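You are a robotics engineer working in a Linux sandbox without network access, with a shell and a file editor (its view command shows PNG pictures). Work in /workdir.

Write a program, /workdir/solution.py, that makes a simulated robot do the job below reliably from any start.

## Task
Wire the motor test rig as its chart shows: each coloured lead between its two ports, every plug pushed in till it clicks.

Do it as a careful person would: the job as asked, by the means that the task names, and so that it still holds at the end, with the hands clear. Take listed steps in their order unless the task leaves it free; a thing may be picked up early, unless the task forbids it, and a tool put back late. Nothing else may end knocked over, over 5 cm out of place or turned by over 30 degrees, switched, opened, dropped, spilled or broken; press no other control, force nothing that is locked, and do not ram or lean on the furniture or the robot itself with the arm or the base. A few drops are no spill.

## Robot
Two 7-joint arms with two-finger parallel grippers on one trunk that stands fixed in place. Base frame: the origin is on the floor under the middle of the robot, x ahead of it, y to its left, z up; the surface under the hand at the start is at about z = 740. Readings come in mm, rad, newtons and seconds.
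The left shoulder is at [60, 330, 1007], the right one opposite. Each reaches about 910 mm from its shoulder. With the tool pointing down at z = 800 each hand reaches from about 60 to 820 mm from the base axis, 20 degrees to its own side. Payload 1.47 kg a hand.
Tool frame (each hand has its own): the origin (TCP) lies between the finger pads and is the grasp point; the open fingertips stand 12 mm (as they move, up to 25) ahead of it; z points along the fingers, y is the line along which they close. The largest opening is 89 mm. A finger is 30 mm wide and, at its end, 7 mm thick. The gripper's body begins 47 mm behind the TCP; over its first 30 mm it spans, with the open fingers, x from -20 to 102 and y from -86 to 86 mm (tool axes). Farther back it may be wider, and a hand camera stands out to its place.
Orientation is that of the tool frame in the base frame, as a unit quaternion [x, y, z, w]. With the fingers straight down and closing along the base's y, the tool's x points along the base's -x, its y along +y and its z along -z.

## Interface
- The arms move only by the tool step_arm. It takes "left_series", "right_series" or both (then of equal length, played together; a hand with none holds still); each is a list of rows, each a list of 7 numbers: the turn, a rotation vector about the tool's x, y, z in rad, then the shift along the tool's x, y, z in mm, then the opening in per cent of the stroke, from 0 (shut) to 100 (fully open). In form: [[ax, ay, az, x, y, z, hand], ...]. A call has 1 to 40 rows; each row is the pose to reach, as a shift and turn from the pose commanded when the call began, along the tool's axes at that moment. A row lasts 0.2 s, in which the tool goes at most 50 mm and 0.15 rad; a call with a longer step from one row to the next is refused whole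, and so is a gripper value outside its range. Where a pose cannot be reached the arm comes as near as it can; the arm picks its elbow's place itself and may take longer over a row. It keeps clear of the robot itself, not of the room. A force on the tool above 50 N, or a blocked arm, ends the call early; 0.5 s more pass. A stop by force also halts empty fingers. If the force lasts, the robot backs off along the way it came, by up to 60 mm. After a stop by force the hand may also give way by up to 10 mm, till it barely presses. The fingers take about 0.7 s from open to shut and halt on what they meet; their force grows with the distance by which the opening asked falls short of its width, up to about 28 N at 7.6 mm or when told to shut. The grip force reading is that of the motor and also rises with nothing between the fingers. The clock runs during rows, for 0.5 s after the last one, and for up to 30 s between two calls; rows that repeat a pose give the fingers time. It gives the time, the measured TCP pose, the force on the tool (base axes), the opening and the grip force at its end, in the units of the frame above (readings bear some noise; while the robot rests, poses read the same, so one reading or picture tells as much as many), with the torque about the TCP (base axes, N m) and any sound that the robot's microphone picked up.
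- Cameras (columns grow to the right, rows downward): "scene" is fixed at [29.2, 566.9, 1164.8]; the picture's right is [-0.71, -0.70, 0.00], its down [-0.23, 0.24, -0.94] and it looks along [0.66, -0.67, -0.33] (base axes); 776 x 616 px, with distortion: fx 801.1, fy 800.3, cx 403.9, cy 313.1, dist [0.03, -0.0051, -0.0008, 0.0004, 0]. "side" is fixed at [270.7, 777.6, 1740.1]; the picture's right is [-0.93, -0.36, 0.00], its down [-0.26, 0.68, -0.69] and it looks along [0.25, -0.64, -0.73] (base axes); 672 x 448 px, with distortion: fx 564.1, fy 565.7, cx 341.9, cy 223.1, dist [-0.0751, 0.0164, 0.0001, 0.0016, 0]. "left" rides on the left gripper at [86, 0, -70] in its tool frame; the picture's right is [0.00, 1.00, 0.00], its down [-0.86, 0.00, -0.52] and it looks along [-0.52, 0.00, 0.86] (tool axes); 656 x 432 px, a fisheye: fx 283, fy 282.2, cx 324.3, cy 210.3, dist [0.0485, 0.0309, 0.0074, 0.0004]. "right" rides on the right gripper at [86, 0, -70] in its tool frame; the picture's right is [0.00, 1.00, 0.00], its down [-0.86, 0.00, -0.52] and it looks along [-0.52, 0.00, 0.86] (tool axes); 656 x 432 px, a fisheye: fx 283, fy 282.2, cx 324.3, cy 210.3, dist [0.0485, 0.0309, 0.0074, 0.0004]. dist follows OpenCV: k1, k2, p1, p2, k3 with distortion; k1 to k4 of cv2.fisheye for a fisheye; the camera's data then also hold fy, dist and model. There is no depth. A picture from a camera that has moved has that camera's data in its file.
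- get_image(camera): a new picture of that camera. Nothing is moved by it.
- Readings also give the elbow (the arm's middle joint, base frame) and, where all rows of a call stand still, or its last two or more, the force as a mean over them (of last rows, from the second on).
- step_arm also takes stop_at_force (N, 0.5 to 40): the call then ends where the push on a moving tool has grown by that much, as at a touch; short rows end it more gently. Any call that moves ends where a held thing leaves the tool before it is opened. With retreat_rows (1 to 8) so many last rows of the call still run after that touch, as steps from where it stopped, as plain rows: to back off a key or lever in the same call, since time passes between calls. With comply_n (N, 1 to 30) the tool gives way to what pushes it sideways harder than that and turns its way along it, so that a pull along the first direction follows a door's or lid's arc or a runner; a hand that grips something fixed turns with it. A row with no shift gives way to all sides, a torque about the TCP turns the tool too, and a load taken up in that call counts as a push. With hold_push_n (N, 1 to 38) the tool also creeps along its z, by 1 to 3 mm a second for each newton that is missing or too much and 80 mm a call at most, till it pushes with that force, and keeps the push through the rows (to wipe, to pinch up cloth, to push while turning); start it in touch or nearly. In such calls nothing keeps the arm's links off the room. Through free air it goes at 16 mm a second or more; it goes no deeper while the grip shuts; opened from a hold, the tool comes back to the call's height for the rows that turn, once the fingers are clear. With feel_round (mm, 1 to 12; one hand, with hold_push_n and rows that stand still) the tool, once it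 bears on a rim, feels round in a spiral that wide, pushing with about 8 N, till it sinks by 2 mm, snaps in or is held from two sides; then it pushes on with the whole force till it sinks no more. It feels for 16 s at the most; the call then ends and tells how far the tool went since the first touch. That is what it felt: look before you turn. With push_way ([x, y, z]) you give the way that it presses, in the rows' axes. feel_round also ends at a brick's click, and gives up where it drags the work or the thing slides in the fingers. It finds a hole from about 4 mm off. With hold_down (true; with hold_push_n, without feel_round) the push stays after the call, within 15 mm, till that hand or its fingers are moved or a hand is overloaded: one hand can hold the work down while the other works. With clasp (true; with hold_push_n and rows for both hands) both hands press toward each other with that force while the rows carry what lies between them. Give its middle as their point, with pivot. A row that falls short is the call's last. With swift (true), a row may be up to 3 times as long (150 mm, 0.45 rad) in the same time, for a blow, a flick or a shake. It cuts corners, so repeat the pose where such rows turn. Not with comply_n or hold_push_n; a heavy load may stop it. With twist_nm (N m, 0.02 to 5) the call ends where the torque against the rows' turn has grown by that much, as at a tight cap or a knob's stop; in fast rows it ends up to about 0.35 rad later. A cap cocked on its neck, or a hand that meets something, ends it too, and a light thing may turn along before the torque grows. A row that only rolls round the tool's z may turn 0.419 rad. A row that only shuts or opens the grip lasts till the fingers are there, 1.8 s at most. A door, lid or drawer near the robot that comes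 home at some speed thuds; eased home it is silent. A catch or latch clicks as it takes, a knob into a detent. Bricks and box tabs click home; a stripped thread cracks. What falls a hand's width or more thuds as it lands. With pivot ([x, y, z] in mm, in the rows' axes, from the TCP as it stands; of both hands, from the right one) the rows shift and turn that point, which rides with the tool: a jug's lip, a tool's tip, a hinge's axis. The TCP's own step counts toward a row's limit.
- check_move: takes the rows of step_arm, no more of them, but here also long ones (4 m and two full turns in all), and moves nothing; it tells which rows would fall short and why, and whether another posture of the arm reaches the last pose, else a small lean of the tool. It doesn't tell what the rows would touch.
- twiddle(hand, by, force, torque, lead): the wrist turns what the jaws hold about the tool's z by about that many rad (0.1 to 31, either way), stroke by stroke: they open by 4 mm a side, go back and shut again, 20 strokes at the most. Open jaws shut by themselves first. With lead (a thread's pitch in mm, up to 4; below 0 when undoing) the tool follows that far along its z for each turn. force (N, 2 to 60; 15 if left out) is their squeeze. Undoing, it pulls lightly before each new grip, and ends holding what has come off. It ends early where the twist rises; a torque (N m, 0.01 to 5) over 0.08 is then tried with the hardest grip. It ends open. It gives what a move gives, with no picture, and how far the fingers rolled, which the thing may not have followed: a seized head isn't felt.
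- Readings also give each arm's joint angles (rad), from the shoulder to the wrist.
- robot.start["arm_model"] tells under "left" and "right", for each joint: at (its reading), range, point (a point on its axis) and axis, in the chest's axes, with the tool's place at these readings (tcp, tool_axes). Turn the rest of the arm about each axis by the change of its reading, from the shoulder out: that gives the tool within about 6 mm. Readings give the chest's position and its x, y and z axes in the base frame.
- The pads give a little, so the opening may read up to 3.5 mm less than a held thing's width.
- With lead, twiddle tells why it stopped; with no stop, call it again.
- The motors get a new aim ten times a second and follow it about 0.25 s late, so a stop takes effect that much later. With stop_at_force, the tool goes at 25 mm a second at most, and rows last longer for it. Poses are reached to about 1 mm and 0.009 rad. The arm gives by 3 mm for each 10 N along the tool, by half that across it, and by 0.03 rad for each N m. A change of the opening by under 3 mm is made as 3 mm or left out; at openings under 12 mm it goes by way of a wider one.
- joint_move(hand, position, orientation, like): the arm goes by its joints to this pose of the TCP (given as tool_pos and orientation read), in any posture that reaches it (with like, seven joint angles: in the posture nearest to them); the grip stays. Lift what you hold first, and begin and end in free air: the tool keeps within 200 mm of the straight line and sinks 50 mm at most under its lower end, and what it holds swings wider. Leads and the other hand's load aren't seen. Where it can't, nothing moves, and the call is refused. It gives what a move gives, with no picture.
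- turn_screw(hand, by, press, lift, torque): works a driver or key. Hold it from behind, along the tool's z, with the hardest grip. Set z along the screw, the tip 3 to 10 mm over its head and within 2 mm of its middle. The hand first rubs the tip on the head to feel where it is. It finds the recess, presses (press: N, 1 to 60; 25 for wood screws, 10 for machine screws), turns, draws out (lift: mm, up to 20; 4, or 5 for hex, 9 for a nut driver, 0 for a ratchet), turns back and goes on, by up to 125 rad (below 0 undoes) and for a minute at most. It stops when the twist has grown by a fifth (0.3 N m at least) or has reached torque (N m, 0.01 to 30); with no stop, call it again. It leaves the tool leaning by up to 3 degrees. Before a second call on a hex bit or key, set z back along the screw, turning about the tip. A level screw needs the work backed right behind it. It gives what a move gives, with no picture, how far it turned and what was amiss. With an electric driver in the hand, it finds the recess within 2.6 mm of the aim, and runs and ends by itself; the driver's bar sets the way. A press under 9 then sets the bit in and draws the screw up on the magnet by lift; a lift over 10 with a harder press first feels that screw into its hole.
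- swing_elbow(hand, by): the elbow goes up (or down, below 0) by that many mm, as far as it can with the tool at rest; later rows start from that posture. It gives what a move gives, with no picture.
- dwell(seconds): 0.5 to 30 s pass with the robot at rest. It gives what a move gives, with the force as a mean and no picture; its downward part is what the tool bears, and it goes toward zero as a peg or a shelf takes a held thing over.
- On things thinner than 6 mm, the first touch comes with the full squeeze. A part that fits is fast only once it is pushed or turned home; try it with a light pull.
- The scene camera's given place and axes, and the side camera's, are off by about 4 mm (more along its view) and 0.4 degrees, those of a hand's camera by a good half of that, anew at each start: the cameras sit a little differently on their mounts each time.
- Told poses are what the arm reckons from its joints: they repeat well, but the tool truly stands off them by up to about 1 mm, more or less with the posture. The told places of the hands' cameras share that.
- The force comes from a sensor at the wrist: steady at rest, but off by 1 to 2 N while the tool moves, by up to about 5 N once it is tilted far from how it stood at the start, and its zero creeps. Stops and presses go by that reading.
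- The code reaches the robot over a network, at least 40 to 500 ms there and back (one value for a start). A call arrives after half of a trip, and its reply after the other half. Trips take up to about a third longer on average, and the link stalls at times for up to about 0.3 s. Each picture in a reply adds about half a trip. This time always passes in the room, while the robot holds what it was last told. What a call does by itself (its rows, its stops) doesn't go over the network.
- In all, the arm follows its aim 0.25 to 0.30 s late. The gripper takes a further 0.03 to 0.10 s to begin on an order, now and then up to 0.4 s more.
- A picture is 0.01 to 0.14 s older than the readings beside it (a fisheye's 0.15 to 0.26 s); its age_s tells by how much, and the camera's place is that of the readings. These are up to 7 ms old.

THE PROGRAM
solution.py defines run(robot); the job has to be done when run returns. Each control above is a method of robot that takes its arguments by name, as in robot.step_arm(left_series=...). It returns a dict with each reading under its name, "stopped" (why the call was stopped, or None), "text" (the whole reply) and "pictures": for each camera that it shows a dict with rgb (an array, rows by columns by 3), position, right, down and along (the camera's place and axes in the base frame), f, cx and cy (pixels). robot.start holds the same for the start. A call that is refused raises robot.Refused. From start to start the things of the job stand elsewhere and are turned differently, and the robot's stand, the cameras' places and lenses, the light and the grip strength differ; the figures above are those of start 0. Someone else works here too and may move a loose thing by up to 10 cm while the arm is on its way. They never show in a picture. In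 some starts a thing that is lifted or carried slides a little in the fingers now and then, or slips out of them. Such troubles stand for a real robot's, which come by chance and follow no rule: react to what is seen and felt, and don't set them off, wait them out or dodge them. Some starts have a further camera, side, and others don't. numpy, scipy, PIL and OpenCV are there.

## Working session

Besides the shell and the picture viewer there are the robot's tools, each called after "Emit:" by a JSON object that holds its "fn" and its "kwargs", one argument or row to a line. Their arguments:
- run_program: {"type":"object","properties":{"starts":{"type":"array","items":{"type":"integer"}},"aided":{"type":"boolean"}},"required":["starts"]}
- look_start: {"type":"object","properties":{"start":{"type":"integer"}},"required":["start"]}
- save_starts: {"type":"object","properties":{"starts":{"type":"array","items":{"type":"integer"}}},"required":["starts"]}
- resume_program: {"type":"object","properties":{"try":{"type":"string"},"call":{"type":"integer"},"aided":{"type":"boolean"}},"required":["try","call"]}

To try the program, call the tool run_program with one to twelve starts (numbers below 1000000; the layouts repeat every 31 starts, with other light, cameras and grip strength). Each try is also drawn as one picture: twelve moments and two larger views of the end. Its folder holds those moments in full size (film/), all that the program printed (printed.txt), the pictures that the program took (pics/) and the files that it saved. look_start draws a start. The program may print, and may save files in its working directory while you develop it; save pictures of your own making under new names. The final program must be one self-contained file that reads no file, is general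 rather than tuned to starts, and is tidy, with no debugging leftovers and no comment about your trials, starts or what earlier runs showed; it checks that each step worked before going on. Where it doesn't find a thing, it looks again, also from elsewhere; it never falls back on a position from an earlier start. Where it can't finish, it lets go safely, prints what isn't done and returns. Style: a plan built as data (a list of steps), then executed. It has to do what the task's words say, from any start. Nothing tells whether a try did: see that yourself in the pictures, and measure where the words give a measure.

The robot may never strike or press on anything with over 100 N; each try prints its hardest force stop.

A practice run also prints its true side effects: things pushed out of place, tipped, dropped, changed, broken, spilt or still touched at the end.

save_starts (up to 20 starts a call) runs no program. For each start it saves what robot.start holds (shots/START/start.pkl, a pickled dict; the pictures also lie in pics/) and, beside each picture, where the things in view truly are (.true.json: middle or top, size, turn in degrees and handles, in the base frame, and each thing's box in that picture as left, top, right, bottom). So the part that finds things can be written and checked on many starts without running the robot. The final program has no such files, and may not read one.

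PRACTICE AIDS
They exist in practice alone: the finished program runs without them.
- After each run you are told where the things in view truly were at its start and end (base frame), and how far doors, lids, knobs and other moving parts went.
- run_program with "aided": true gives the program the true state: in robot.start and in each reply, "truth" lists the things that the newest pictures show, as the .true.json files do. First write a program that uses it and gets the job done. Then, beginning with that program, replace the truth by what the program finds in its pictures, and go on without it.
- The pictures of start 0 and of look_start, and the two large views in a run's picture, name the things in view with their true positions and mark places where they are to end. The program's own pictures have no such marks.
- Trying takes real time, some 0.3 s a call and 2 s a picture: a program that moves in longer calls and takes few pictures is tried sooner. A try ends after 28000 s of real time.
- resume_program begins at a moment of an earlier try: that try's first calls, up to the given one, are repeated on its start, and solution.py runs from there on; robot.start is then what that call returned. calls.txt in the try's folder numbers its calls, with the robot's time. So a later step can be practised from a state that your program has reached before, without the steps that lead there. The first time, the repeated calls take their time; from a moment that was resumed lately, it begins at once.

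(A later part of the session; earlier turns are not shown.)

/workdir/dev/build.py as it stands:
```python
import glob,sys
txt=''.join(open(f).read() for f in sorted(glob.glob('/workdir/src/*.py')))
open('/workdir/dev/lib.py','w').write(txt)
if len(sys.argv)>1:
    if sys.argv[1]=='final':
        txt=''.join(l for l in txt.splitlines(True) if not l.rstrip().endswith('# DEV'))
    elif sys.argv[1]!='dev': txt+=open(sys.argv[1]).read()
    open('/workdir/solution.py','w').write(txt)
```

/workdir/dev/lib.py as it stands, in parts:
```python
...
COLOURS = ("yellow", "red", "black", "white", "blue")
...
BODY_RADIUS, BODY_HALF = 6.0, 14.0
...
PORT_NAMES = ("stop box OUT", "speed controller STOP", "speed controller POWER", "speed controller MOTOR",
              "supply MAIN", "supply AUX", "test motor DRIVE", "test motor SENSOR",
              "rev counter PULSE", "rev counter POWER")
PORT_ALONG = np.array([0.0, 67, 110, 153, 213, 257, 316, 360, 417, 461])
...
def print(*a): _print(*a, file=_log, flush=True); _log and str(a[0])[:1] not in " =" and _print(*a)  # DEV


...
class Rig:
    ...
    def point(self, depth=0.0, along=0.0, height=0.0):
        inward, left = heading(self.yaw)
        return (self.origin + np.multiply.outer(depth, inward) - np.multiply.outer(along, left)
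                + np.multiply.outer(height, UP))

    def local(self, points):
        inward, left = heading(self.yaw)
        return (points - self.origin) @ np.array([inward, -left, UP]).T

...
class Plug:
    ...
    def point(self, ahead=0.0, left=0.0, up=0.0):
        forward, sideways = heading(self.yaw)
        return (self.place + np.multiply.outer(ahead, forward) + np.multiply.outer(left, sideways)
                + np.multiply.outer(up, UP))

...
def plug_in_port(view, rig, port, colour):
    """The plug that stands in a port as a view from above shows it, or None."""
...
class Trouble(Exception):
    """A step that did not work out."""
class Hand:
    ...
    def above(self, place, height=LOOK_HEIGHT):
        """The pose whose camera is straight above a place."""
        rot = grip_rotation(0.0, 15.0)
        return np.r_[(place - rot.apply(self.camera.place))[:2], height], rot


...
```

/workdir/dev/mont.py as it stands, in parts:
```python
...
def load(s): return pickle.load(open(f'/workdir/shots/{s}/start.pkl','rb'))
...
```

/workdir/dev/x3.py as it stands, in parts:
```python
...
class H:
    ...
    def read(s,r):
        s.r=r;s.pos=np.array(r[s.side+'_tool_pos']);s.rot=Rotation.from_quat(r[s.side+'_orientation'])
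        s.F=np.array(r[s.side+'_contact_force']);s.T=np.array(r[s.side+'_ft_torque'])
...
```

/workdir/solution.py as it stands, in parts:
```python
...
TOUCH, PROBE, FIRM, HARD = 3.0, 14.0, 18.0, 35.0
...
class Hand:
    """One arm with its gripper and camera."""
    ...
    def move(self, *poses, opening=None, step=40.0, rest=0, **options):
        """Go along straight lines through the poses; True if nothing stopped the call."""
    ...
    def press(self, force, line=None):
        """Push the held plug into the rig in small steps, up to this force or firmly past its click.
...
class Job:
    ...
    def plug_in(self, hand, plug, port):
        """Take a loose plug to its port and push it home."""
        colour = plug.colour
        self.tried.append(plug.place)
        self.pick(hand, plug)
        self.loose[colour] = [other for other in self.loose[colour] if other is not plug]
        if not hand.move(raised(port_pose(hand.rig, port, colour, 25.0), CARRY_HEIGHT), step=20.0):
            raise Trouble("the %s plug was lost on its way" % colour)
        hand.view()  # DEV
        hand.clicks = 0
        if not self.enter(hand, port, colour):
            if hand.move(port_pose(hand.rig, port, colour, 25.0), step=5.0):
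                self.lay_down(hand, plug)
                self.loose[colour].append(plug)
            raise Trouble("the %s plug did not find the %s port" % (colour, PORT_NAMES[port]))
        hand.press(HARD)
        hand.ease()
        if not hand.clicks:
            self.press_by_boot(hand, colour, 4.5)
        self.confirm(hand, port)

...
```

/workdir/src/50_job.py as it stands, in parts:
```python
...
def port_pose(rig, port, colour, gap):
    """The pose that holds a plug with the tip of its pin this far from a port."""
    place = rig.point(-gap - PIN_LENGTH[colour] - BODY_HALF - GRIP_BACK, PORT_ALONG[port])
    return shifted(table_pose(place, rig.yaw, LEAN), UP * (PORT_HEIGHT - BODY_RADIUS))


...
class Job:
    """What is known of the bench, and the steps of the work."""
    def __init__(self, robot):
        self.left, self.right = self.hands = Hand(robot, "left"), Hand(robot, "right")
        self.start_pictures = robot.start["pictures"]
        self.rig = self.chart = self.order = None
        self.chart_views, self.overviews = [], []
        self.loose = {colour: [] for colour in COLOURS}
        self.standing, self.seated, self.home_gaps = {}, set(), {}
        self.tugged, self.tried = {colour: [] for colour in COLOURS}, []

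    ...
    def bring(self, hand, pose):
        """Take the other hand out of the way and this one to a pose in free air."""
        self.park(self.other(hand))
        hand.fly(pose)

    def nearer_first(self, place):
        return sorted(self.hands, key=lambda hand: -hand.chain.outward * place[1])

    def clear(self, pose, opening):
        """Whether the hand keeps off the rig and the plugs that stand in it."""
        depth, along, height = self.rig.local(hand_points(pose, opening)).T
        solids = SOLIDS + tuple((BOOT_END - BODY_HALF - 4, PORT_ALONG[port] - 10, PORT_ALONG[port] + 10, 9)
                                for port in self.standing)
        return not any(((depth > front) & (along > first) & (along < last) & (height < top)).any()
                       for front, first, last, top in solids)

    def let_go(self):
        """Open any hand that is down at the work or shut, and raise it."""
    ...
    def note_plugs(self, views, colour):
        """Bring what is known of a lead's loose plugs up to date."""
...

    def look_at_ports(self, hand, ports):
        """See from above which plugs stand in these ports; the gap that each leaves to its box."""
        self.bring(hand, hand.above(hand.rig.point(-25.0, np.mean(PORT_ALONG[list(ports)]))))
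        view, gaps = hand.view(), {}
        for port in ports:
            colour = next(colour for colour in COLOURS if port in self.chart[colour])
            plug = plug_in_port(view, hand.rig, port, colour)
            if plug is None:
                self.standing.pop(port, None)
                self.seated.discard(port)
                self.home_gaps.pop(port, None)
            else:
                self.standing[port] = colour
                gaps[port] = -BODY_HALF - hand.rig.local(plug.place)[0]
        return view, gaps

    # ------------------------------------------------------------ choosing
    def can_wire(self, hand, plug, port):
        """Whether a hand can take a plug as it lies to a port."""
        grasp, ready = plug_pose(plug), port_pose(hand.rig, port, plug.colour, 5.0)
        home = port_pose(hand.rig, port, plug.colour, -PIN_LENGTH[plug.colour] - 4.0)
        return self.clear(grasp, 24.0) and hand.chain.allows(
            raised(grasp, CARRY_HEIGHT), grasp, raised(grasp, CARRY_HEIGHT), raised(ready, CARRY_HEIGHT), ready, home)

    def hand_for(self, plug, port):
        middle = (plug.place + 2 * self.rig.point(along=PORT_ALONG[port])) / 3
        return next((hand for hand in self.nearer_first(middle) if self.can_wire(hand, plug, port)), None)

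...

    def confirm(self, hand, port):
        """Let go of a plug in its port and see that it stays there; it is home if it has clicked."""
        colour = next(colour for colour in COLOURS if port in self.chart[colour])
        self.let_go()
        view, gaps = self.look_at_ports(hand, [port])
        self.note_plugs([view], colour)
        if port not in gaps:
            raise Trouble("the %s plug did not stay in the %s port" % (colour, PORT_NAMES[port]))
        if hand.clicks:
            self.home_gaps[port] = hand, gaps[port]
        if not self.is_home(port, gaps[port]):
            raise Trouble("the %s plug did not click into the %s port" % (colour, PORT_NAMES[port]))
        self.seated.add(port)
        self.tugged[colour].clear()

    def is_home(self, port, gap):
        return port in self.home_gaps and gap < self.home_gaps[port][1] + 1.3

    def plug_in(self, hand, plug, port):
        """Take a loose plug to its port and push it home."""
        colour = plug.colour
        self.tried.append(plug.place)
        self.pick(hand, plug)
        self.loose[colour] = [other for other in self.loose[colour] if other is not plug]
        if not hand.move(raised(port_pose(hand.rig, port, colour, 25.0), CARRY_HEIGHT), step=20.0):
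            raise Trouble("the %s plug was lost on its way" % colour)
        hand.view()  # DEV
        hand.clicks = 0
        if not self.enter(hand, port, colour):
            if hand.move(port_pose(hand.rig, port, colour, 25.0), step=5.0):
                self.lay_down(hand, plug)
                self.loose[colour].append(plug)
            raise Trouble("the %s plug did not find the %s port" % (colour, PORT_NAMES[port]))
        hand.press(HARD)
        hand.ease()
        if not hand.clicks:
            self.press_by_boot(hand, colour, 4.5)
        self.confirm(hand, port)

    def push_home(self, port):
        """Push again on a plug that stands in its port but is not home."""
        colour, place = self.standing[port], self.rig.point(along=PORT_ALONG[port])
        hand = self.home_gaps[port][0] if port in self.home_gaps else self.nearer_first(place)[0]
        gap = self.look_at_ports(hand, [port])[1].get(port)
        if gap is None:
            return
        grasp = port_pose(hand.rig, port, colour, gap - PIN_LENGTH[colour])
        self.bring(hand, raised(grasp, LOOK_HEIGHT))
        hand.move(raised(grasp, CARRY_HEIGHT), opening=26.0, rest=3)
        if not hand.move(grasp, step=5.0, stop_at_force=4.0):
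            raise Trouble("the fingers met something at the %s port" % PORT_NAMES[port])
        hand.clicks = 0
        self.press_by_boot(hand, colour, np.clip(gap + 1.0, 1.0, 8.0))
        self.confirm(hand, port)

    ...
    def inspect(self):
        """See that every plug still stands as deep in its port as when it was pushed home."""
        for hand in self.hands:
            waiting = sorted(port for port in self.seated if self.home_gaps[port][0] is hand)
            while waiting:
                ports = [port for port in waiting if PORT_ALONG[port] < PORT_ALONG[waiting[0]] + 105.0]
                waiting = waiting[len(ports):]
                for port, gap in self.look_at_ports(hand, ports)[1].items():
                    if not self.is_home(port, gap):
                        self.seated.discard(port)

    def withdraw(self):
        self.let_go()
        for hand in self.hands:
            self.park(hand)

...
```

View /workdir/view/s.png

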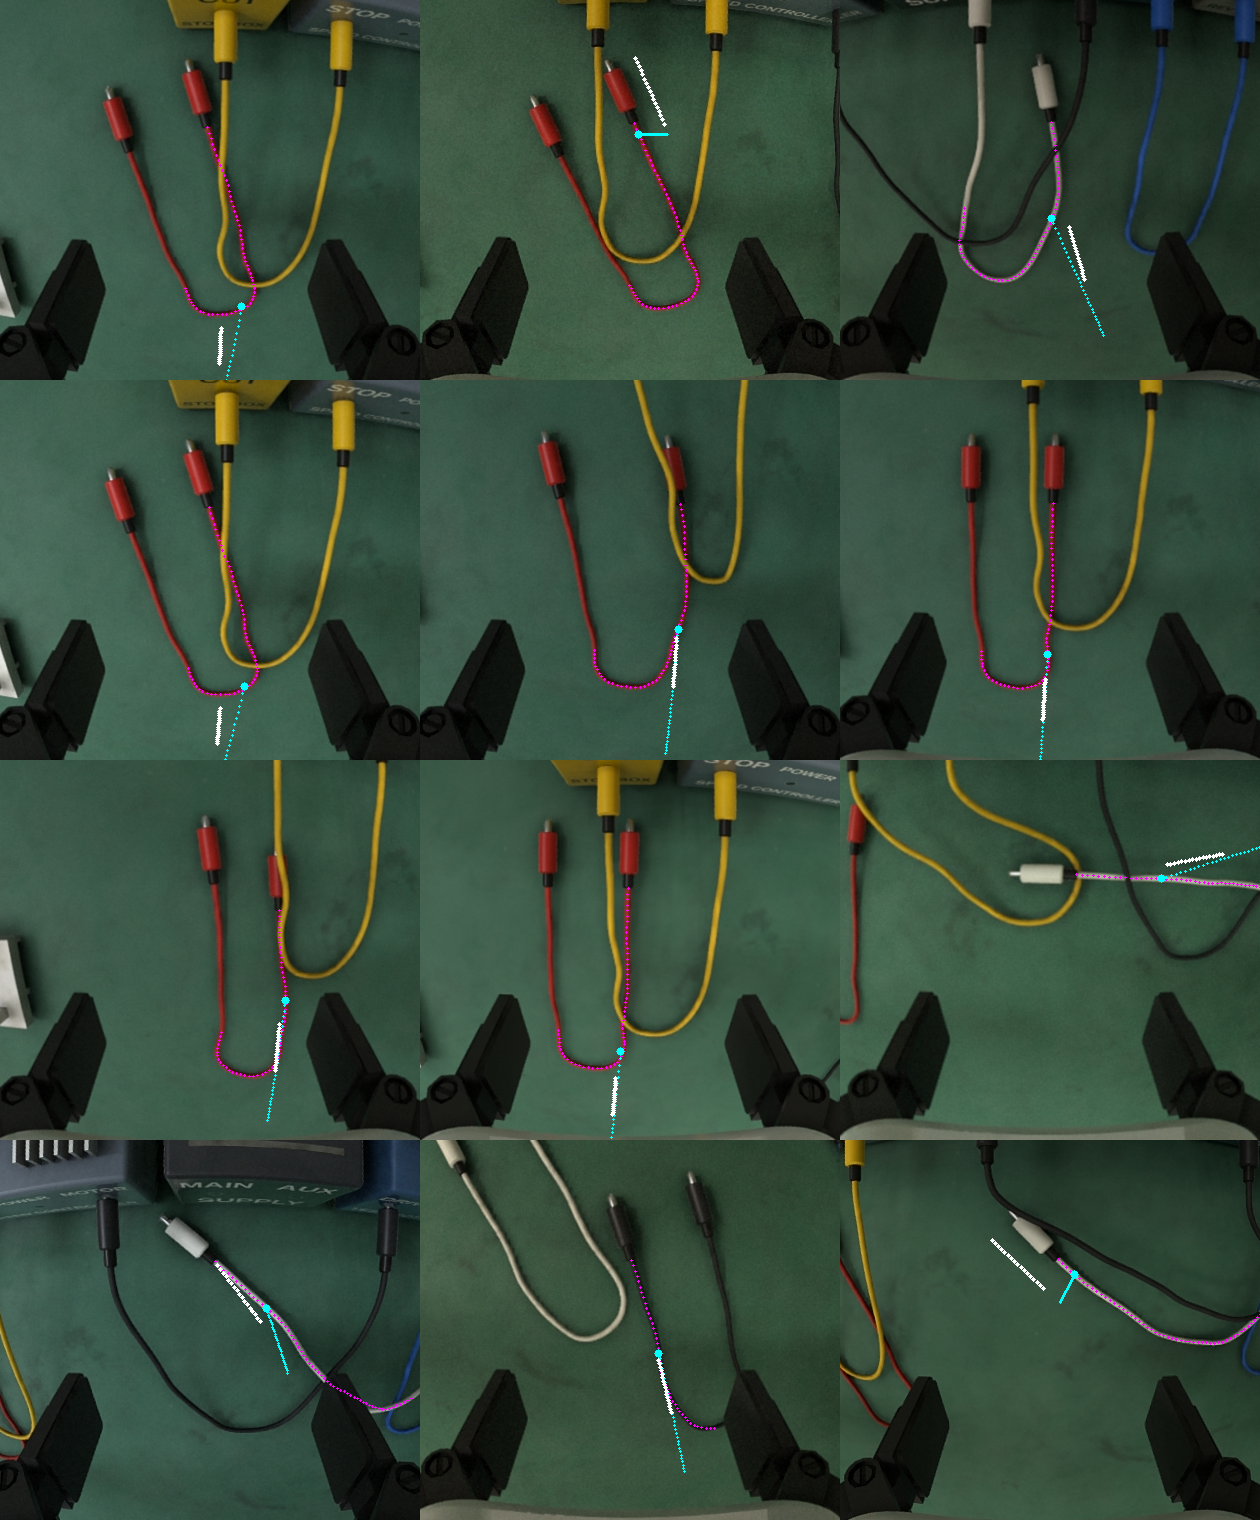

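```bash
cd /workdir; python dev/build.py dev; cp solution.py dev/keep_023.py; python - <<'EOF'
s=open('/workdir/solution.py').read()
assert s.count("        hand.press(HARD)\n")==1
s=s.replace("        hand.press(HARD)\n","        hand.press(14.0)\n")
open('/workdir/solution.py','w').write(s)
EOF
```

```text
(no output)
```

Emit:
{"fn": "run_program", "kwargs": {
  "starts": [21,23],
  "aided": true
}}

```text
start 21: the program ran to its end; ended at 590 s after 430 calls; force stops 0; side effects: none; picture: runs/024_start21/film.png
truly, at the start (base frame, mm): yellow lead middle [496.0, 110.0, 744.0]; yellow plug middle [611.0, 134.0, 746.0], turned -86.0 degrees; yellow plug middle [595.0, 81.0, 747.0], turned -85.0 degrees; red lead middle [540.0, 271.0, 743.0]; red plug middle [649.0, 279.0, 746.0], turned -101.0 degrees; red plug middle [639.0, 224.0, 746.0], turned -101.0 degrees; black lead middle [513.0, -151.0, 743.0]; black plug middle [613.0, -105.0, 746.0], turned -80.0 degrees; black plug middle [623.0, -160.0, 746.0], turned -80.0 degrees; blue lead middle [511.0, -261.0, 743.0]; blue plug middle [608.0, -204.0, 746.0], turned -74.0 degrees; blue plug middle [623.0, -258.0, 746.0], turned -74.0 degrees; white lead middle [529.0, 34.0, 744.0]; white plug middle [633.0, 3.0, 746.0], turned -118.0 degrees; white plug middle [610.0, -40.0, 746.0], turned -123.0 degrees; saddle middle [512.0, 415.0, 769.0], turned -90.0 degrees
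truly, at the end (base frame, mm): yellow lead middle [588.0, 163.0, 760.0]; yellow plug middle [693.0, 205.0, 778.0], turned -89.0 degrees; yellow plug middle [693.0, 138.0, 778.0], turned -90.0 degrees; red lead middle [588.0, 45.0, 760.0]; red plug middle [691.0, 95.0, 778.0], turned -90.0 degrees; red plug middle [690.0, -8.0, 779.0], turned -90.0 degrees; black lead middle [593.0, -30.0, 760.0]; black plug middle [691.0, 52.0, 778.0], turned -90.0 degrees; black plug middle [690.0, -110.0, 778.0], turned -91.0 degrees; blue lead middle [587.0, -181.0, 759.0]; blue plug middle [693.0, -155.0, 778.0], turned -90.0 degrees; blue plug middle [693.0, -212.0, 778.0], turned -90.0 degrees; white lead middle [598.0, -149.0, 766.0]; white plug middle [690.0, -52.0, 779.0], turned -90.0 degrees; white plug middle [690.0, -256.0, 778.0], turned -90.0 degrees; saddle middle [512.0, 415.0, 769.0], turned -90.0 degrees
Trying again: the white plug did not come along
All five leads are plugged in as the chart shows.

start 23: the program ran to its end; ended at 594 s after 388 calls; force stops 0; side effects: none; picture: runs/024_start23/film.png
truly, at the start (base frame, mm): yellow lead middle [543.0, 85.0, 743.0]; yellow plug middle [648.0, 122.0, 746.0], turned -85.0 degrees; yellow plug middle [653.0, 66.0, 746.0], turned -85.0 degrees; red lead middle [544.0, 266.0, 743.0]; red plug middle [651.0, 287.0, 746.0], turned -94.0 degrees; red plug middle [648.0, 231.0, 746.0], turned -94.0 degrees; black lead middle [447.0, -89.0, 745.0]; black plug middle [561.0, -91.0, 746.0], turned 94.0 degrees; black plug middle [484.0, -174.0, 746.0], turned 17.0 degrees; blue lead middle [481.0, -261.0, 745.0]; blue plug middle [591.0, -236.0, 746.0], turned 105.0 degrees;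 blue plug middle [576.0, -287.0, 747.0], turned 68.0 degrees; white lead middle [529.0, -55.0, 743.0]; white plug middle [629.0, -8.0, 746.0], turned -80.0 degrees; white plug middle [639.0, -63.0, 746.0], turned -80.0 degrees
truly, at the end (base frame, mm): yellow lead middle [587.0, 167.0, 761.0]; yellow plug middle [693.0, 205.0, 778.0], turned -90.0 degrees; yellow plug middle [693.0, 138.0, 778.0], turned -90.0 degrees; red lead middle [587.0, 44.0, 763.0]; red plug middle [690.0, 95.0, 779.0], turned -90.0 degrees; red plug middle [690.0, -8.0, 779.0], turned -90.0 degrees; black lead middle [627.0, -78.0, 772.0]; black plug middle [691.0, 51.0, 778.0], turned 93.0 degrees; black plug middle [690.0, -112.0, 778.0], turned 92.0 degrees; blue lead middle [592.0, -182.0, 762.0]; blue plug middle [693.0, -155.0, 778.0], turned 90.0 degrees; blue plug middle [693.0, -212.0, 778.0], turned 88.0 degrees; white lead middle [610.0, -135.0, 765.0]; white plug middle [691.0, -52.0, 778.0], turned -90.0 degrees; white plug middle [691.0, -255.0, 778.0], turned -92.0 degrees; saddle middle [512.0, 415.0, 769.0], turned -90.0 degrees
All five leads are plugged in as the chart shows.
```

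```bash
cd /workdir; for s in 21 23; do echo "#### $s"; grep -E "^(  enter|  port|  tug|Trying|==)|w7\.[0-9].*heard" runs/024_start$s/log.txt | grep -v "== \(find\|surv\|stud\)" | cut -c1-110; done; grep -n -m1 -A34 "enter None touch 0.7 sank" runs/024_start21/log.txt | cut -c1-100; grep -B8 -A8 "did not come along" runs/024_start21/log.txt | cut -c1-200
```

```text
#### 21
== wire ['yellow']
  enter None touch 1.8 sank 8.1
    t82 l [658.5 205.9 792.5] y0 w7.2 F[-20.8   0.2  -1.3] q[0.  0.3] gap999  {'heard': 'snap'}
  port 0 yellow plug at (695, 205, 778), yaw 1 m0.72 gap -0.0 side 0.2
  enter None touch 2.2 sank 6.4
    t133 l [658.5 138.4 792.9] y0 w7.2 F[-20.3   1.4  -0.3] q[0.  0.4] gap999  {'heard': 'snap'}
  port 1 yellow plug at (695, 138, 778), yaw 1 m0.73 gap 0.3 side -0.1
== wire ['black']
  enter None touch 2.6 sank 7.8
  port 3 black plug at (697, 52, 778), yaw -1 m0.60 gap -2.1 side 0.2
  enter None touch -1.3 sank 4.1
    t225 r [ 658.6 -110.9  793.4] y0 w7.2 F[-23.7   0.8  -2.1] q[0.2 0.5] gap99  {'heard': 'snap'}
  port 6 black plug at (696, -110, 778), yaw -1 m0.71 gap -2.2 side -0.3
== wire ['blue']
  enter None touch 2.4 sank 7.7
    t275 r [ 658.3 -154.6  792.2] y-0 w7.2 F[-16.4   0.7  -1.5] q[-0.1  0.3] gap107  {'heard': 'snap'}
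  port 7 blue plug at (694, -154, 778), yaw 1 m0.70 gap -0.3 side -0.6
  enter None touch 3.2 sank 5.8
    t326 r [ 658.4 -211.5  792.3] y0 w7.2 F[-17.2   1.1  -1.6] q[0.1 0.3] gap71  {'heard': 'snap'}
  port 8 blue plug at (694, -211, 778), yaw 1 m0.73 gap -0.5 side -0.3
== wire ['white']
Trying again: the white plug did not come along
  enter None touch -1.5 sank 4.6
    t396 r [ 658.  -255.6  792.9] y-0 w7.2 F[-19.1   1.4  -1.8] q[0.1 0.2] gap46  {'heard': 'snap'}
  port 9 white plug at (693, -254, 778), yaw 1 m0.73 gap 0.3 side -0.9
  tug at 8 open 20 move [ 10. -20.] gap 28 pass 29 cost -75 to white plug at (601, -8, 746), yaw 64 m0.00
  enter None touch 2.0 sank 3.8
    t473 r [658.4 -51.4 792.1] y-0 w7.2 F[-21.3  -0.2  -0.1] q[-0.2  0.4] gap178  {'heard': 'snap'}
  port 5 white plug at (694, -51, 778), yaw 0 m0.72 gap 0.0 side -0.8
== wire ['red']
  enter None touch 1.0 sank 4.2
    t527 l [658.5  -6.8 793.4] y-0 w7.2 F[-17.6  -0.2  -3.2] q[-0.   0.6] gap999  {'heard': 'snap'}
  port 4 red plug at (695, -8, 778), yaw 0 m0.76 gap 0.2 side -0.0
  enter None touch -1.6 sank 9.4
  port 2 red plug at (695, 95, 778), yaw 1 m0.74 gap -0.1 side -0.2
== inspect []
  port 0 yellow plug at (695, 205, 778), yaw 1 m0.71 gap -0.1 side 0.6
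  port 1 yellow plug at (695, 138, 778), yaw 1 m0.72 gap 0.1 side 0.2
  port 2 red plug at (696, 95, 778), yaw 1 m0.72 gap -0.7 side -0.2
  port 3 black plug at (697, 52, 778), yaw -1 m0.56 gap -2.2 side 0.3
  port 4 red plug at (695, -8, 778), yaw 1 m0.73 gap -0.0 side -0.2
  port 5 white plug at (694, -50, 778), yaw -0 m0.67 gap 0.1 side -1.6
  port 6 black plug at (695, -110, 778), yaw -1 m0.55 gap -1.7 side -0.3
  port 7 blue plug at (694, -154, 778), yaw -0 m0.70 gap -0.0 side -0.4
  port 8 blue plug at (694, -211, 778), yaw 1 m0.71 gap -0.3 side -0.5
  port 9 white plug at (693, -255, 778), yaw 0 m0.74 gap 0.7 side -0.7
== withdraw []
#### 23
== wire ['yellow']
  enter None touch 6.1 sank 9.0
  port 0 yellow plug at (695, 206, 778), yaw 1 m0.71 gap 0.1 side -0.5
  enter None touch 3.5 sank 6.1
    t122 l [657.1 138.7 793. ] y-0 w7.1 F[-18.6  -0.2  -1.7] q[-0.1  0.3] gap999  {'heard': 'snap'}
  port 1 yellow plug at (695, 139, 778), yaw 0 m0.72 gap -0.5 side -1.0
== wire ['black']
  enter None touch -3.3 sank 4.8
    t181 r [ 657.7 -111.1  794.5] y-0 w7.1 F[-19.9   0.   -3.3] q[0.2 0.6] gap91  {'heard': 'snap'}
  port 6 black plug at (695, -109, 778), yaw 1 m0.50 gap -1.8 side -0.5
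  enter None touch -2.5 sank 0.1
  enter 4.0 touch -2.6 sank 10.3
  port 3 black plug at (695, 53, 778), yaw 1 m0.47 gap -1.4 side 0.2
== wire ['blue']
  enter None touch 2.7 sank 12.8
  port 7 blue plug at (694, -153, 778), yaw 0 m0.69 gap -0.7 side -0.7
  enter None touch -0.1 sank 6.0
    t345 r [ 656.4 -211.5  792.3] y0 w7.6 F[-14.7  -0.4  -1.6] q[0.2 0.4] gap50  {'heard': 'snap'}
  port 8 blue plug at (693, -210, 778), yaw 0 m0.66 gap -0.5 side -1.0
== wire ['white']
  enter None touch 1.8 sank 8.2
  port 9 white plug at (693, -254, 778), yaw -1 m0.68 gap -0.7 side -1.1
  tug at 48 open 20 move [-90. -10.] gap 30 pass 40 cost -23 to white plug at (572, -34, 746), yaw 20 m0.00
  enter None touch -0.0 sank 9.2
  port 5 white plug at (694, -50, 778), yaw 1 m0.71 gap -0.5 side -0.6
== wire ['red']
  enter None touch 2.5 sank 3.5
    t516 l [658.2  -7.7 792.6] y-0 w7.1 F[-24.9   0.8  -0.9] q[0.  0.6] gap999  {'heard': 'snap'}
  port 4 red plug at (695, -7, 778), yaw 0 m0.73 gap -0.4 side -0.5
  enter None touch 1.2 sank 3.8
    t571 l [656.4  94.9 792.9] y-0 w7.1 F[-20.9   1.6  -0.1] q[0.2 0.6] gap999  {'heard': 'snap'}
  port 2 red plug at (694, 96, 778), yaw 1 m0.73 gap 0.3 side -0.5
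== inspect []
  port 0 yellow plug at (695, 205, 778), yaw 0 m0.70 gap -0.5 side -0.0
  port 1 yellow plug at (695, 139, 778), yaw 0 m0.71 gap -0.2 side -0.4
  port 2 red plug at (694, 96, 778), yaw 0 m0.69 gap 0.1 side -0.9
  port 4 red plug at (694, -7, 778), yaw 0 m0.72 gap 0.1 side -0.8
  port 3 black plug at (696, 52, 778), yaw 2 m0.44 gap -2.1 side 0.8
  port 5 white plug at (694, -51, 778), yaw -0 m0.73 gap -0.1 side -0.4
  port 6 black plug at (696, -111, 778), yaw 2 m0.38 gap -2.9 side 0.6
  port 7 blue plug at (694, -154, 778), yaw 0 m0.70 gap -1.0 side 0.1
  port 8 blue plug at (694, -210, 778), yaw 1 m0.67 gap -1.0 side -0.5
  port 9 white plug at (693, -253, 778), yaw -1 m0.69 gap -0.7 side -1.6
== withdraw []
  next white plug at (610, -31, 746), yaw -61 m0.76 r30 r17 port 9 
    t339 r [604.  -20.2 849.7] y-61 w88.8 F[-0.5  0.8  0.2] q[-0.   1.7] gap168  
    t341 r [603.5 -20.6 830.5] y-61 w12.5 F[-0.6  0.4  0.3] q[-0.   1.7] gap170  
    t342 r [603.8 -20.7 782.6] y-61 w12.5 F[-0.6  0.7  0.3] q[-0.   1.8] gap178  
    t343 r [603.8 -20.6 782.6] y-61 w24.3 F[-0.6  0.6  0.3] q[-0.   1.8] gap178  
    t346 r [604.1 -20.5 767.9] y-61 w24.3 F[-0.6  0.5  0.8] q[-0.   1.8] gap180  the force on the tool changed by as much as was asked; the commanded pose now lies on the 
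    t347 r [604.  -20.5 767.9] y-61 w12.5 F[-0.9  0.8  0.5] q[-0.   1.8] gap181  
    t350 r [600.3 -13.2 834.4] y-61 w0.0 F[-0.8  0.7  1.1] q[-0.   1.7] gap173  the held thing left the tool; the commanded pose is now the measured one 
Trying again: the white plug did not come along
    t351 r [600.5 -13.1 834.3] y-61 w20.0 F[-0.6  0.6 -0.1] q[-0.   1.7] gap173  
    t352 r [600.1 -13.3 841.9] y-61 w88.3 F[-0.7  0.7  0.2] q[-0.   1.7] gap172  
    t354 r [537.4 -18.1 850.3] y0 w88.3 F[-0.9  0.7  0.3] q[0.  0.8] gap133  
  see ['white plug at (607, -20, 746), yaw -59 m0.76 r30', 'white plug at (643, 5, 746), yaw -64 m0.76 r30'] unseen 0
  next white plug at (607, -20, 746), yaw -59 m0.76 r30 r19 port 9 
    t357 r [600.9  -9.3 850. ] y-59 w88.3 F[-0.8  0.2  0.1] q[-0.   1.7] gap173  
    t358 r [600.6  -9.5 830.1] y-59 w12.5 F[-0.7  0.9 -0.3] q[-0.   1.7] gap176  
    t360 r [600.8  -9.1 783.3] y-59 w12.5 F[-0.5  0.7  0. ] q[-0.   1.7] gap184  
```

```bash
cd /workdir; ls shots | tr '\n' ' '; python - <<'EOF'
import json,glob
for s in (0,9,11,21):
    for f in glob.glob(f'/workdir/shots/{s}/pics/*left*.true.json'):
        d=json.load(open(f))
        for t in (d if isinstance(d,list) else d.get('things',d)):
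            if 'plug' not in str(t) and 'lead' not in str(t): print(s,t)
EOF
```

```text
0 1 10 11 12 13 14 15 16 17 18 19 2 20 21 22 23 24 25 26 27 28 29 3 30 31 32 33 4 5 6 7 8 9 0 {'name': 'saddle', 'centre': [512.0, 415.0, 769.0], 'size': [40.0, 77.0, 58.0], 'yaw': -90.0, 'tilt': 0, 'foot_top_z': [740.0, 798.0], 'box': [468, 149, 509, 197]}
9 {'name': 'saddle', 'centre': [512.0, 365.0, 769.0], 'size': [40.0, 77.0, 58.0], 'yaw': -90.0, 'tilt': 0, 'foot_top_z': [740.0, 798.0], 'box': [452, 156, 496, 209]}
11 {'name': 'saddle', 'centre': [512.0, 315.0, 769.0], 'size': [40.0, 77.0, 58.0], 'yaw': -90.0, 'tilt': 0, 'foot_top_z': [740.0, 798.0], 'box': [455, 140, 499, 193]}
21 {'name': 'saddle', 'centre': [512.0, 415.0, 769.0], 'size': [40.0, 77.0, 58.0], 'yaw': -90.0, 'tilt': 0, 'foot_top_z': [740.0, 798.0], 'box': [438, 167, 477, 216]}
```

View /workdir/start0/pics/000_side.png

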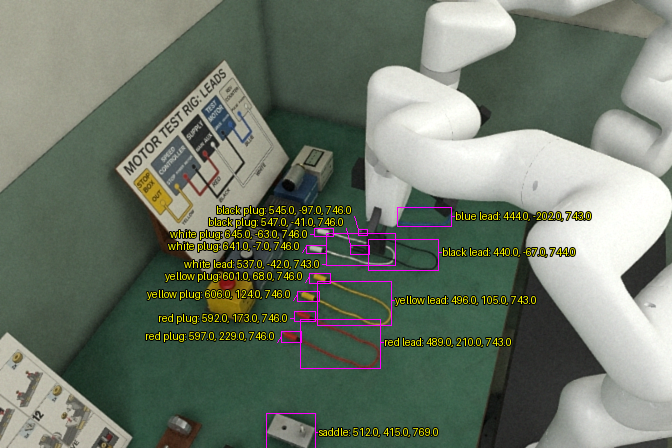

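View /workdir/start0/pics/000_left.png

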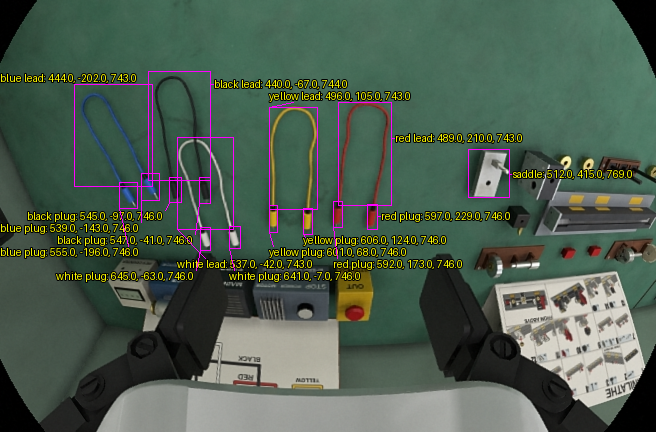

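```bash
cd /workdir; python - <<'EOF'
p='src/50_job.py'; s=open(p).read()
def rep(a,b):
    global s
    assert s.count(a)==1,(s.count(a),a)
    s=s.replace(a,b)
old=s[s.index('    def look_at_ports('):s.index('    # ------------------------------------------------------------ choosing')]
rep(old,'''    def look_at_ports(self, hand, ports):
        """See from above which plugs stand in these ports and which of them are home; the gap that each leaves to its box.

        A plug is home where it stands as deep as when it clicked. A port that seems empty is seen again from the side."""
        middle, gaps = np.mean(PORT_ALONG[list(ports)]), {}
        for depth, aside in ((-25.0, 0.0), (-45.0, -20.0 * hand.chain.outward)):
            self.bring(hand, hand.above(hand.rig.point(depth, middle - aside)))
            view = hand.view()
            for port in set(ports) - set(gaps):
                plug = plug_in_port(view, hand.rig, port, self.colour_of(port))
                if plug is not None:
                    gaps[port] = -BODY_HALF - hand.rig.local(plug.place)[0]
            if len(gaps) == len(ports):
                break
        for port in ports:
            self.standing.pop(port, None)
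            self.seated.discard(port)
            if port in gaps:
                self.standing[port] = self.colour_of(port)
                if port in self.clicked and gaps[port] < self.clicked[port][1] + 1.3:
                    self.seated.add(port)
        return view, gaps

    def colour_of(self, port):
        return next(colour for colour in COLOURS if port in self.chart[colour])

''')
rep("self.standing, self.seated, self.home_gaps = {}, set(), {}","self.standing, self.seated, self.clicked = {}, set(), {}")
old=s[s.index('    def confirm('):s.index('    def plug_in(')]
rep(old,'''    def confirm(self, hand, port):
        """Let go of a plug in its port and see that it stays there; if it has clicked, note how deep it stands."""
        colour = self.colour_of(port)
        self.let_go()
        view, gaps = self.look_at_ports(hand, [port])
        self.note_plugs([view], colour)
        if port not in gaps:
            raise Trouble("the %s plug did not stay in the %s port" % (colour, PORT_NAMES[port]))
        if hand.clicks:
            self.clicked[port] = hand, gaps[port]
            self.seated.add(port)
        if port not in self.seated:
            raise Trouble("the %s plug did not click into the %s port" % (colour, PORT_NAMES[port]))
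        self.tugged[colour].clear()

''')
rep('''        hand = self.home_gaps[port][0] if port in self.home_gaps else self.nearer_first(place)[0]
        gap = self.look_at_ports(hand, [port])[1].get(port)
        if gap is None:
''','''        hand = self.clicked[port][0] if port in self.clicked else self.nearer_first(place)[0]
        gap = self.look_at_ports(hand, [port])[1].get(port)
        if gap is None or port in self.seated:
''')
old=s[s.index('            waiting = sorted(port for port in self.seated'):s.index('    def withdraw(')]
rep(old,'''            waiting = sorted(port for port in self.clicked if self.clicked[port][0] is hand)
            while waiting:
                ports = [port for port in waiting if PORT_ALONG[port] < PORT_ALONG[waiting[0]] + 105.0]
                waiting = waiting[len(ports):]
                self.look_at_ports(hand, ports)

''')
open(p,'w').write(s)
EOF
grep -n "home_gaps\|is_home" src/*.py; python dev/build.py dev
```

```text
(no output)
```

```bash
cd /workdir; python - <<'EOF'
p='src/50_job.py'; s=open(p).read()
s=s.replace("(-45.0, -20.0 * hand.chain.outward)","(-45.0, 20.0 * hand.chain.outward)").replace("hand.rig.point(depth, middle - aside)","hand.rig.point(depth, middle + aside)")
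open(p,'w').write(s)
EOF
python dev/build.py dev; cat > dev/inject1.py <<'EOF'


_enter, _study, _boot, _press = Job.enter, Job.study, Job.press_by_boot, Hand.press
_count = {"enter": 0, "soft": False}
def enter(self, hand, port, colour):
    _count["enter"] += 1
    n = _count["enter"]
    _count["soft"] = n in (1, 5, 8, 11)
    if n in (2, 7):
        hand.move(port_pose(hand.rig, port, colour, 8.0), step=12.0)
        return False
    return _enter(self, hand, port, colour)
def study(self):
    _study(self)
    self.loose["black"] = []
    self.loose["red"] = []
def boot(self, hand, colour, gap):
    if _count["soft"]:
        _count["soft"] = False
        print("  skipped boot")
        return
    _boot(self, hand, colour, gap)
def press(self, force, line=None):
    _press(self, min(force, 10.0) if _count["soft"] else force, line)
Job.enter, Job.study, Job.press_by_boot, Hand.press = enter, study, boot, press
EOF
cat dev/inject1.py >> solution.py
```

```text
(no output)
```

Emit:
{"fn": "run_program", "kwargs": {
  "starts": [21,24],
  "aided": true
}}

```text
start 21: the program ran to its end; ended at 1467 s after 981 calls; force stops 0; side effects: none; picture: runs/025_start21/film.png
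truly, at the start (base frame, mm): yellow lead middle [496.0, 110.0, 744.0]; yellow plug middle [611.0, 134.0, 746.0], turned -86.0 degrees; yellow plug middle [595.0, 81.0, 747.0], turned -85.0 degrees; red lead middle [540.0, 271.0, 743.0]; red plug middle [649.0, 279.0, 746.0], turned -101.0 degrees; red plug middle [639.0, 224.0, 746.0], turned -101.0 degrees; black lead middle [513.0, -151.0, 743.0]; black plug middle [613.0, -105.0, 746.0], turned -80.0 degrees; black plug middle [623.0, -160.0, 746.0], turned -80.0 degrees; blue lead middle [511.0, -261.0, 743.0]; blue plug middle [608.0, -204.0, 746.0], turned -74.0 degrees; blue plug middle [623.0, -258.0, 746.0], turned -74.0 degrees; white lead middle [529.0, 34.0, 744.0]; white plug middle [633.0, 3.0, 746.0], turned -118.0 degrees; white plug middle [610.0, -40.0, 746.0], turned -123.0 degrees; saddle middle [512.0, 415.0, 769.0], turned -90.0 degrees
truly, at the end (base frame, mm): yellow lead middle [589.0, 168.0, 763.0]; yellow plug middle [693.0, 205.0, 778.0], turned -90.0 degrees; yellow plug middle [693.0, 138.0, 778.0], turned -90.0 degrees; red lead middle [588.0, 44.0, 760.0]; red plug middle [691.0, 95.0, 778.0], turned -90.0 degrees; red plug middle [691.0, -8.0, 778.0], turned -90.0 degrees; black lead middle [593.0, -31.0, 758.0]; black plug middle [691.0, 52.0, 778.0], turned -89.0 degrees; black plug middle [691.0, -111.0, 778.0], turned -90.0 degrees; blue lead middle [587.0, -182.0, 760.0]; blue plug middle [693.0, -155.0, 778.0], turned -90.0 degrees; blue plug middle [693.0, -212.0, 778.0], turned -90.0 degrees; white lead middle [604.0, -147.0, 771.0]; white plug middle [691.0, -52.0, 778.0], turned -90.0 degrees; white plug middle [690.0, -255.0, 778.0], turned 88.0 degrees; saddle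 middle [512.0, 415.0, 769.0], turned -90.0 degrees
Trying again: the yellow plug did not click into the stop box OUT port
Trying again: the yellow plug did not find the speed controller STOP port
Trying again: the yellow plug did not come along
Trying again: the fingers met something beside the yellow plug at (575, 200, 746), yaw -7 m0.71
Trying again: the fingers met something beside the yellow plug at (457, 231, 746), yaw 115 m0.38
Trying again: the fingers did not close on the yellow cord
Trying again: the fingers met something beside the yellow plug at (469, 229, 746), yaw 107 m0.59
wire yellow: the yellow lead is not in yet
Trying again: the black plug was lost on its way
Trying again: the blue plug did not click into the test motor SENSOR port
Trying again: the white plug did not find the rev counter POWER port
Trying again: the white plug did not click into the rev counter POWER port
Trying again: the white plug did not stay in the supply AUX port
Trying again: the white plug did not stay in the supply AUX port
Trying again: the white plug did not click into the supply AUX port
Trying again: the white plug did not stay in the supply AUX port
Trying again: the white plug did not stay in the supply AUX port
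wire white: the white lead is not in yet
Trying again: the white plug did not come along
Trying again: the white plug did not stay in the supply AUX port
Trying again: the fingers met something beside the white plug at (590, -4, 746), yaw 60 m0.56
Trying again: the white plug did not stay in the supply AUX port
All five leads are plugged in as the chart shows.

start 24: the program ran to its end; ended at 725 s after 499 calls; force stops 0; side effects: none; picture: runs/025_start24/film.png
truly, at the start (base frame, mm): yellow lead middle [520.0, 39.0, 743.0]; yellow plug middle [617.0, 97.0, 746.0], turned -71.0 degrees; yellow plug middle [631.0, 42.0, 746.0], turned -74.0 degrees; red lead middle [525.0, 161.0, 743.0]; red plug middle [609.0, 231.0, 746.0], turned -65.0 degrees; red plug middle [633.0, 180.0, 746.0], turned -65.0 degrees; black lead middle [445.0, -39.0, 743.0]; black plug middle [554.0, -37.0, 746.0], turned -104.0 degrees; black plug middle [541.0, -92.0, 746.0], turned -104.0 degrees; blue lead middle [485.0, -223.0, 743.0]; blue plug middle [596.0, -208.0, 746.0], turned -97.0 degrees; blue plug middle [589.0, -263.0, 746.0], turned -97.0 degrees; white lead middle [537.0, -34.0, 744.0]; white plug middle [642.0, -14.0, 746.0], turned -93.0 degrees; white plug middle [644.0, -66.0, 746.0], turned -96.0 degrees
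truly, at the end (base frame, mm): yellow lead middle [591.0, 192.0, 760.0]; yellow plug middle [693.0, 205.0, 778.0], turned -90.0 degrees; yellow plug middle [693.0, 138.0, 778.0], turned -90.0 degrees; red lead middle [588.0, 43.0, 760.0]; red plug middle [690.0, 95.0, 778.0], turned -89.0 degrees; red plug middle [691.0, -8.0, 778.0], turned -90.0 degrees; black lead middle [592.0, -29.0, 764.0]; black plug middle [691.0, 52.0, 778.0], turned -90.0 degrees; black plug middle [691.0, -111.0, 777.0], turned -91.0 degrees; blue lead middle [587.0, -181.0, 759.0]; blue plug middle [693.0, -155.0, 778.0], turned -90.0 degrees; blue plug middle [693.0, -212.0, 778.0], turned -90.0 degrees; white lead middle [598.0, -153.0, 764.0]; white plug middle [691.0, -52.0, 778.0], turned -90.0 degrees; white plug middle [691.0, -255.0, 778.0], turned -91.0 degrees; saddle middle [512.0, 415.0, 769.0], turned -90.0 degrees
Trying again: the blue plug did not click into the test motor SENSOR port
Trying again: the blue plug did not find the rev counter PULSE port
Trying again: the blue plug was lost on its way
Trying again: the white plug did not click into the supply AUX port
Trying again: the red plug did not find the speed controller POWER port
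Trying again: the red plug did not click into the speed controller POWER port
All five leads are plugged in as the chart shows.
```

```bash
cd /workdir; f=runs/025_start21/log.txt; grep -n -E "^(  enter|  port|  tug|  next|  skip|Trying|==|wire)" $f | cut -c1-130 | sed -n 5,110p
```

```text
46:== wire ['yellow']
50:  next yellow plug at (614, 134, 746), yaw 5 m0.72 r30 l5 port 0 
66:  enter None touch 2.1 sank 7.5
68:  skipped boot
73:  port 0 yellow plug at (689, 205, 778), yaw 0 m0.76 gap 5.3 side -0.4
75:Trying again: the yellow plug did not click into the stop box OUT port
77:  port 0 yellow plug at (690, 205, 778), yaw 0 m0.76 gap 5.0 side -0.3
99:  port 0 yellow plug at (695, 205, 778), yaw 1 m0.72 gap -0.2 side -0.3
103:  next yellow plug at (603, 73, 746), yaw 5 m0.70 r30 l11 port 1 
119:Trying again: the yellow plug did not find the speed controller STOP port
122:  next yellow plug at (612, 68, 746), yaw -19 m0.70 r10 l14 port 1 
123:  tug at 48 open 19 move [-150.  100.] gap 32 pass 40 cost 54 to yellow plug at (457, 158, 746), yaw -33 m0.00
138:  next yellow plug at (495, 144, 746), yaw -25 m0.68 r10 l15 port 1 
141:  next yellow plug at (495, 145, 746), yaw -26 m0.73 r10 l16 port 1 
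142:  tug at 112 open 20 move [ 50. 110.] gap 18 pass 40 cost 329 to yellow plug at (484, 198, 746), yaw -92 m0.00
156:  next yellow plug at (533, 233, 746), yaw -42 m0.69 r10 l17 port 1 
159:  next yellow plug at (533, 233, 746), yaw -41 m0.66 r10 l18 port 1 
160:  tug at 8 open 13 move [ 50. -50.] gap 34 pass 40 cost 834 to yellow plug at (583, 183, 746), yaw -41 m0.00
174:  next yellow plug at (585, 193, 746), yaw -14 m0.72 r10 l19 port 1 
182:Trying again: the yellow plug did not come along
188:  next yellow plug at (575, 200, 746), yaw -7 m0.71 r10 l21 port 1 
194:Trying again: the fingers met something beside the yellow plug at (575, 200, 746), yaw -7 m0.71
200:  next yellow plug at (575, 200, 746), yaw -7 m0.70 r10 l22 port 1 
201:  tug at 24 open 21 move [-140.    0.] gap 28 pass 40 cost -1 to yellow plug at (435, 206, 746), yaw -0 m0.00
215:  next yellow plug at (457, 232, 746), yaw 115 m0.31 r7 l23 port 1 
218:  next yellow plug at (457, 231, 746), yaw 115 m0.38 r7 l24 port 1 
224:Trying again: the fingers met something beside the yellow plug at (457, 231, 746), yaw 115 m0.38
230:  next yellow plug at (455, 232, 746), yaw 116 m0.38 r7 l25 port 1 
231:  tug at 32 open 21 move [ -10. -100.] gap 28 pass 40 cost 207 to yellow plug at (463, 137, 746), yaw 87 m0.00
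239:Trying again: the fingers did not close on the yellow cord
245:  next yellow plug at (469, 229, 746), yaw 107 m0.59 r10 l26 port 1 
251:Trying again: the fingers met something beside the yellow plug at (469, 229, 746), yaw 107 m0.59
255:wire yellow: the yellow lead is not in yet
256:== wire ['black']
263:  next black plug at (617, -105, 746), yaw 9 m0.54 r30 l27 port 3 
282:  enter None touch 1.8 sank 7.7
288:  port 3 black plug at (697, 52, 778), yaw -0 m0.59 gap -2.8 side -0.2
293:  next black plug at (630, -156, 746), yaw -50 m0.79 r30 r6 port 6 
302:Trying again: the black plug was lost on its way
309:  next black plug at (675, -120, 746), yaw -38 m0.79 r30 r9 port 6 unable
310:  tug at 8 open 20 move [-40.   0.] gap 40 pass 40 cost -78 to black plug at (635, -120, 746), yaw -38 m0.00
324:  next black plug at (635, -117, 746), yaw -41 m0.80 r30 r10 port 6 
340:  enter None touch -0.5 sank 4.3
350:  port 6 black plug at (696, -110, 778), yaw -0 m0.59 gap -2.5 side -0.2
352:== wire ['blue']
355:  next blue plug at (608, -204, 746), yaw 16 m0.71 r30 r14 port 7 
371:  enter None touch 4.4 sank 4.9
373:  skipped boot
378:  port 7 blue plug at (688, -153, 778), yaw -1 m0.73 gap 5.3 side -1.3
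380:Trying again: the blue plug did not click into the test motor SENSOR port
382:  port 7 blue plug at (688, -154, 778), yaw 0 m0.74 gap 5.1 side -1.0
404:  port 7 blue plug at (694, -154, 778), yaw 1 m0.71 gap -0.2 side -0.6
408:  next blue plug at (626, -257, 746), yaw -17 m0.66 r30 r20 port 8 
425:  enter None touch 1.4 sank 7.2
435:  port 8 blue plug at (693, -211, 778), yaw 0 m0.71 gap 0.3 side -0.4
437:== wire ['white']
440:  next white plug at (538, 98, 746), yaw -95 m0.41 r7 r24 port 9 
443:  next white plug at (538, 97, 746), yaw -94 m0.74 r30 r25 port 9 
459:Trying again: the white plug did not find the rev counter POWER port
462:  next white plug at (511, 82, 746), yaw 149 m0.62 r10 r28 port 9 
465:  next white plug at (511, 82, 746), yaw 151 m0.61 r10 r29 port 9 
466:  tug at 40 open 14 move [-90. -60.] gap 29 pass 22 cost 639 to white plug at (512, 38, 746), yaw 68 m0.00
480:  next white plug at (425, 27, 746), yaw 148 m0.70 r30 r30 port 9 
483:  next white plug at (426, 27, 746), yaw 149 m0.72 r30 r31 port 9 
498:  enter None touch -2.7 sank 3.2
500:  skipped boot
505:  port 9 white plug at (689, -254, 778), yaw -0 m0.75 gap 4.5 side -1.2
507:Trying again: the white plug did not click into the rev counter POWER port
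509:  port 9 white plug at (689, -254, 778), yaw -0 m0.76 gap 4.5 side -1.2
530:  port 9 white plug at (694, -255, 778), yaw 1 m0.72 gap -0.4 side -1.0
536:  next white plug at (564, 60, 746), yaw 115 m0.75 r10 r38 port 5 
537:  tug at 48 open 16 move [ 40. -90.] gap 24 pass 15 cost 124 to white plug at (600, -31, 746), yaw 112 m0.00
552:  next white plug at (585, -5, 746), yaw 134 m0.75 r30 r39 port 5 
567:  enter None touch -0.4 sank 0.4
575:  enter 4.0 touch -0.2 sank 14.1
594:  port 5 white plug at (685, -49, 778), yaw 28 m0.31 gap 9.1 side -2.5
596:  port 5 white plug at (682, -46, 778), yaw 31 m0.36 gap 11.6 side -5.1
598:Trying again: the white plug did not stay in the supply AUX port
601:  next white plug at (683, -49, 746), yaw 28 m0.70 r30 r44 port 5 unable
602:  tug at 8 open 21 move [-50.   0.] gap 27 pass 22 cost -52 to white plug at (633, -49, 746), yaw 28 m0.00
616:  next white plug at (634, -51, 746), yaw 33 m0.72 r30 r45 port 5 
632:  enter None touch 3.8 sank 2.1
653:  port 5 white plug at (678, -43, 778), yaw 23 m0.32 gap 15.7 side -8.1
655:  port 5 white plug at (675, -40, 778), yaw 25 m0.36 gap 18.3 side -11.0
657:Trying again: the white plug did not stay in the supply AUX port
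660:  next white plug at (675, -42, 746), yaw 24 m0.75 r30 r50 port 5 
674:  enter None touch 3.6 sank 2.4
676:  skipped boot
681:  port 5 white plug at (685, -56, 778), yaw 11 m0.73 gap 8.5 side 4.1
683:Trying again: the white plug did not click into the supply AUX port
685:  port 5 white plug at (685, -56, 778), yaw 11 m0.73 gap 8.6 side 4.0
701:  port 5 white plug at (679, -51, 778), yaw 26 m0.33 gap 14.8 side -0.8
703:  port 5 white plug at (677, -48, 778), yaw 29 m0.38 gap 17.2 side -3.9
705:Trying again: the white plug did not stay in the supply AUX port
708:  next white plug at (677, -51, 746), yaw 25 m0.72 r30 r57 port 5 
723:  enter None touch 3.5 sank -0.0
729:  enter 4.0 touch 3.7 sank 2.3
751:  port 5 white plug at (680, -50, 778), yaw 21 m0.33 gap 13.3 side -2.0
753:  port 5 white plug at (678, -47, 778), yaw 24 m0.37 gap 16.2 side -4.7
755:Trying again: the white plug did not stay in the supply AUX port
756:wire white: the white lead is not in yet
757:== wire ['red']
763:  next red plug at (644, 224, 746), yaw -11 m0.74 r30 l32 port 4 
766:  next red plug at (644, 224, 746), yaw -10 m0.74 r21 l33 port 4 
782:  enter None touch 1.8 sank 3.0
792:  port 4 red plug at (695, -8, 778), yaw 0 m0.75 gap -0.4 side -0.6
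```

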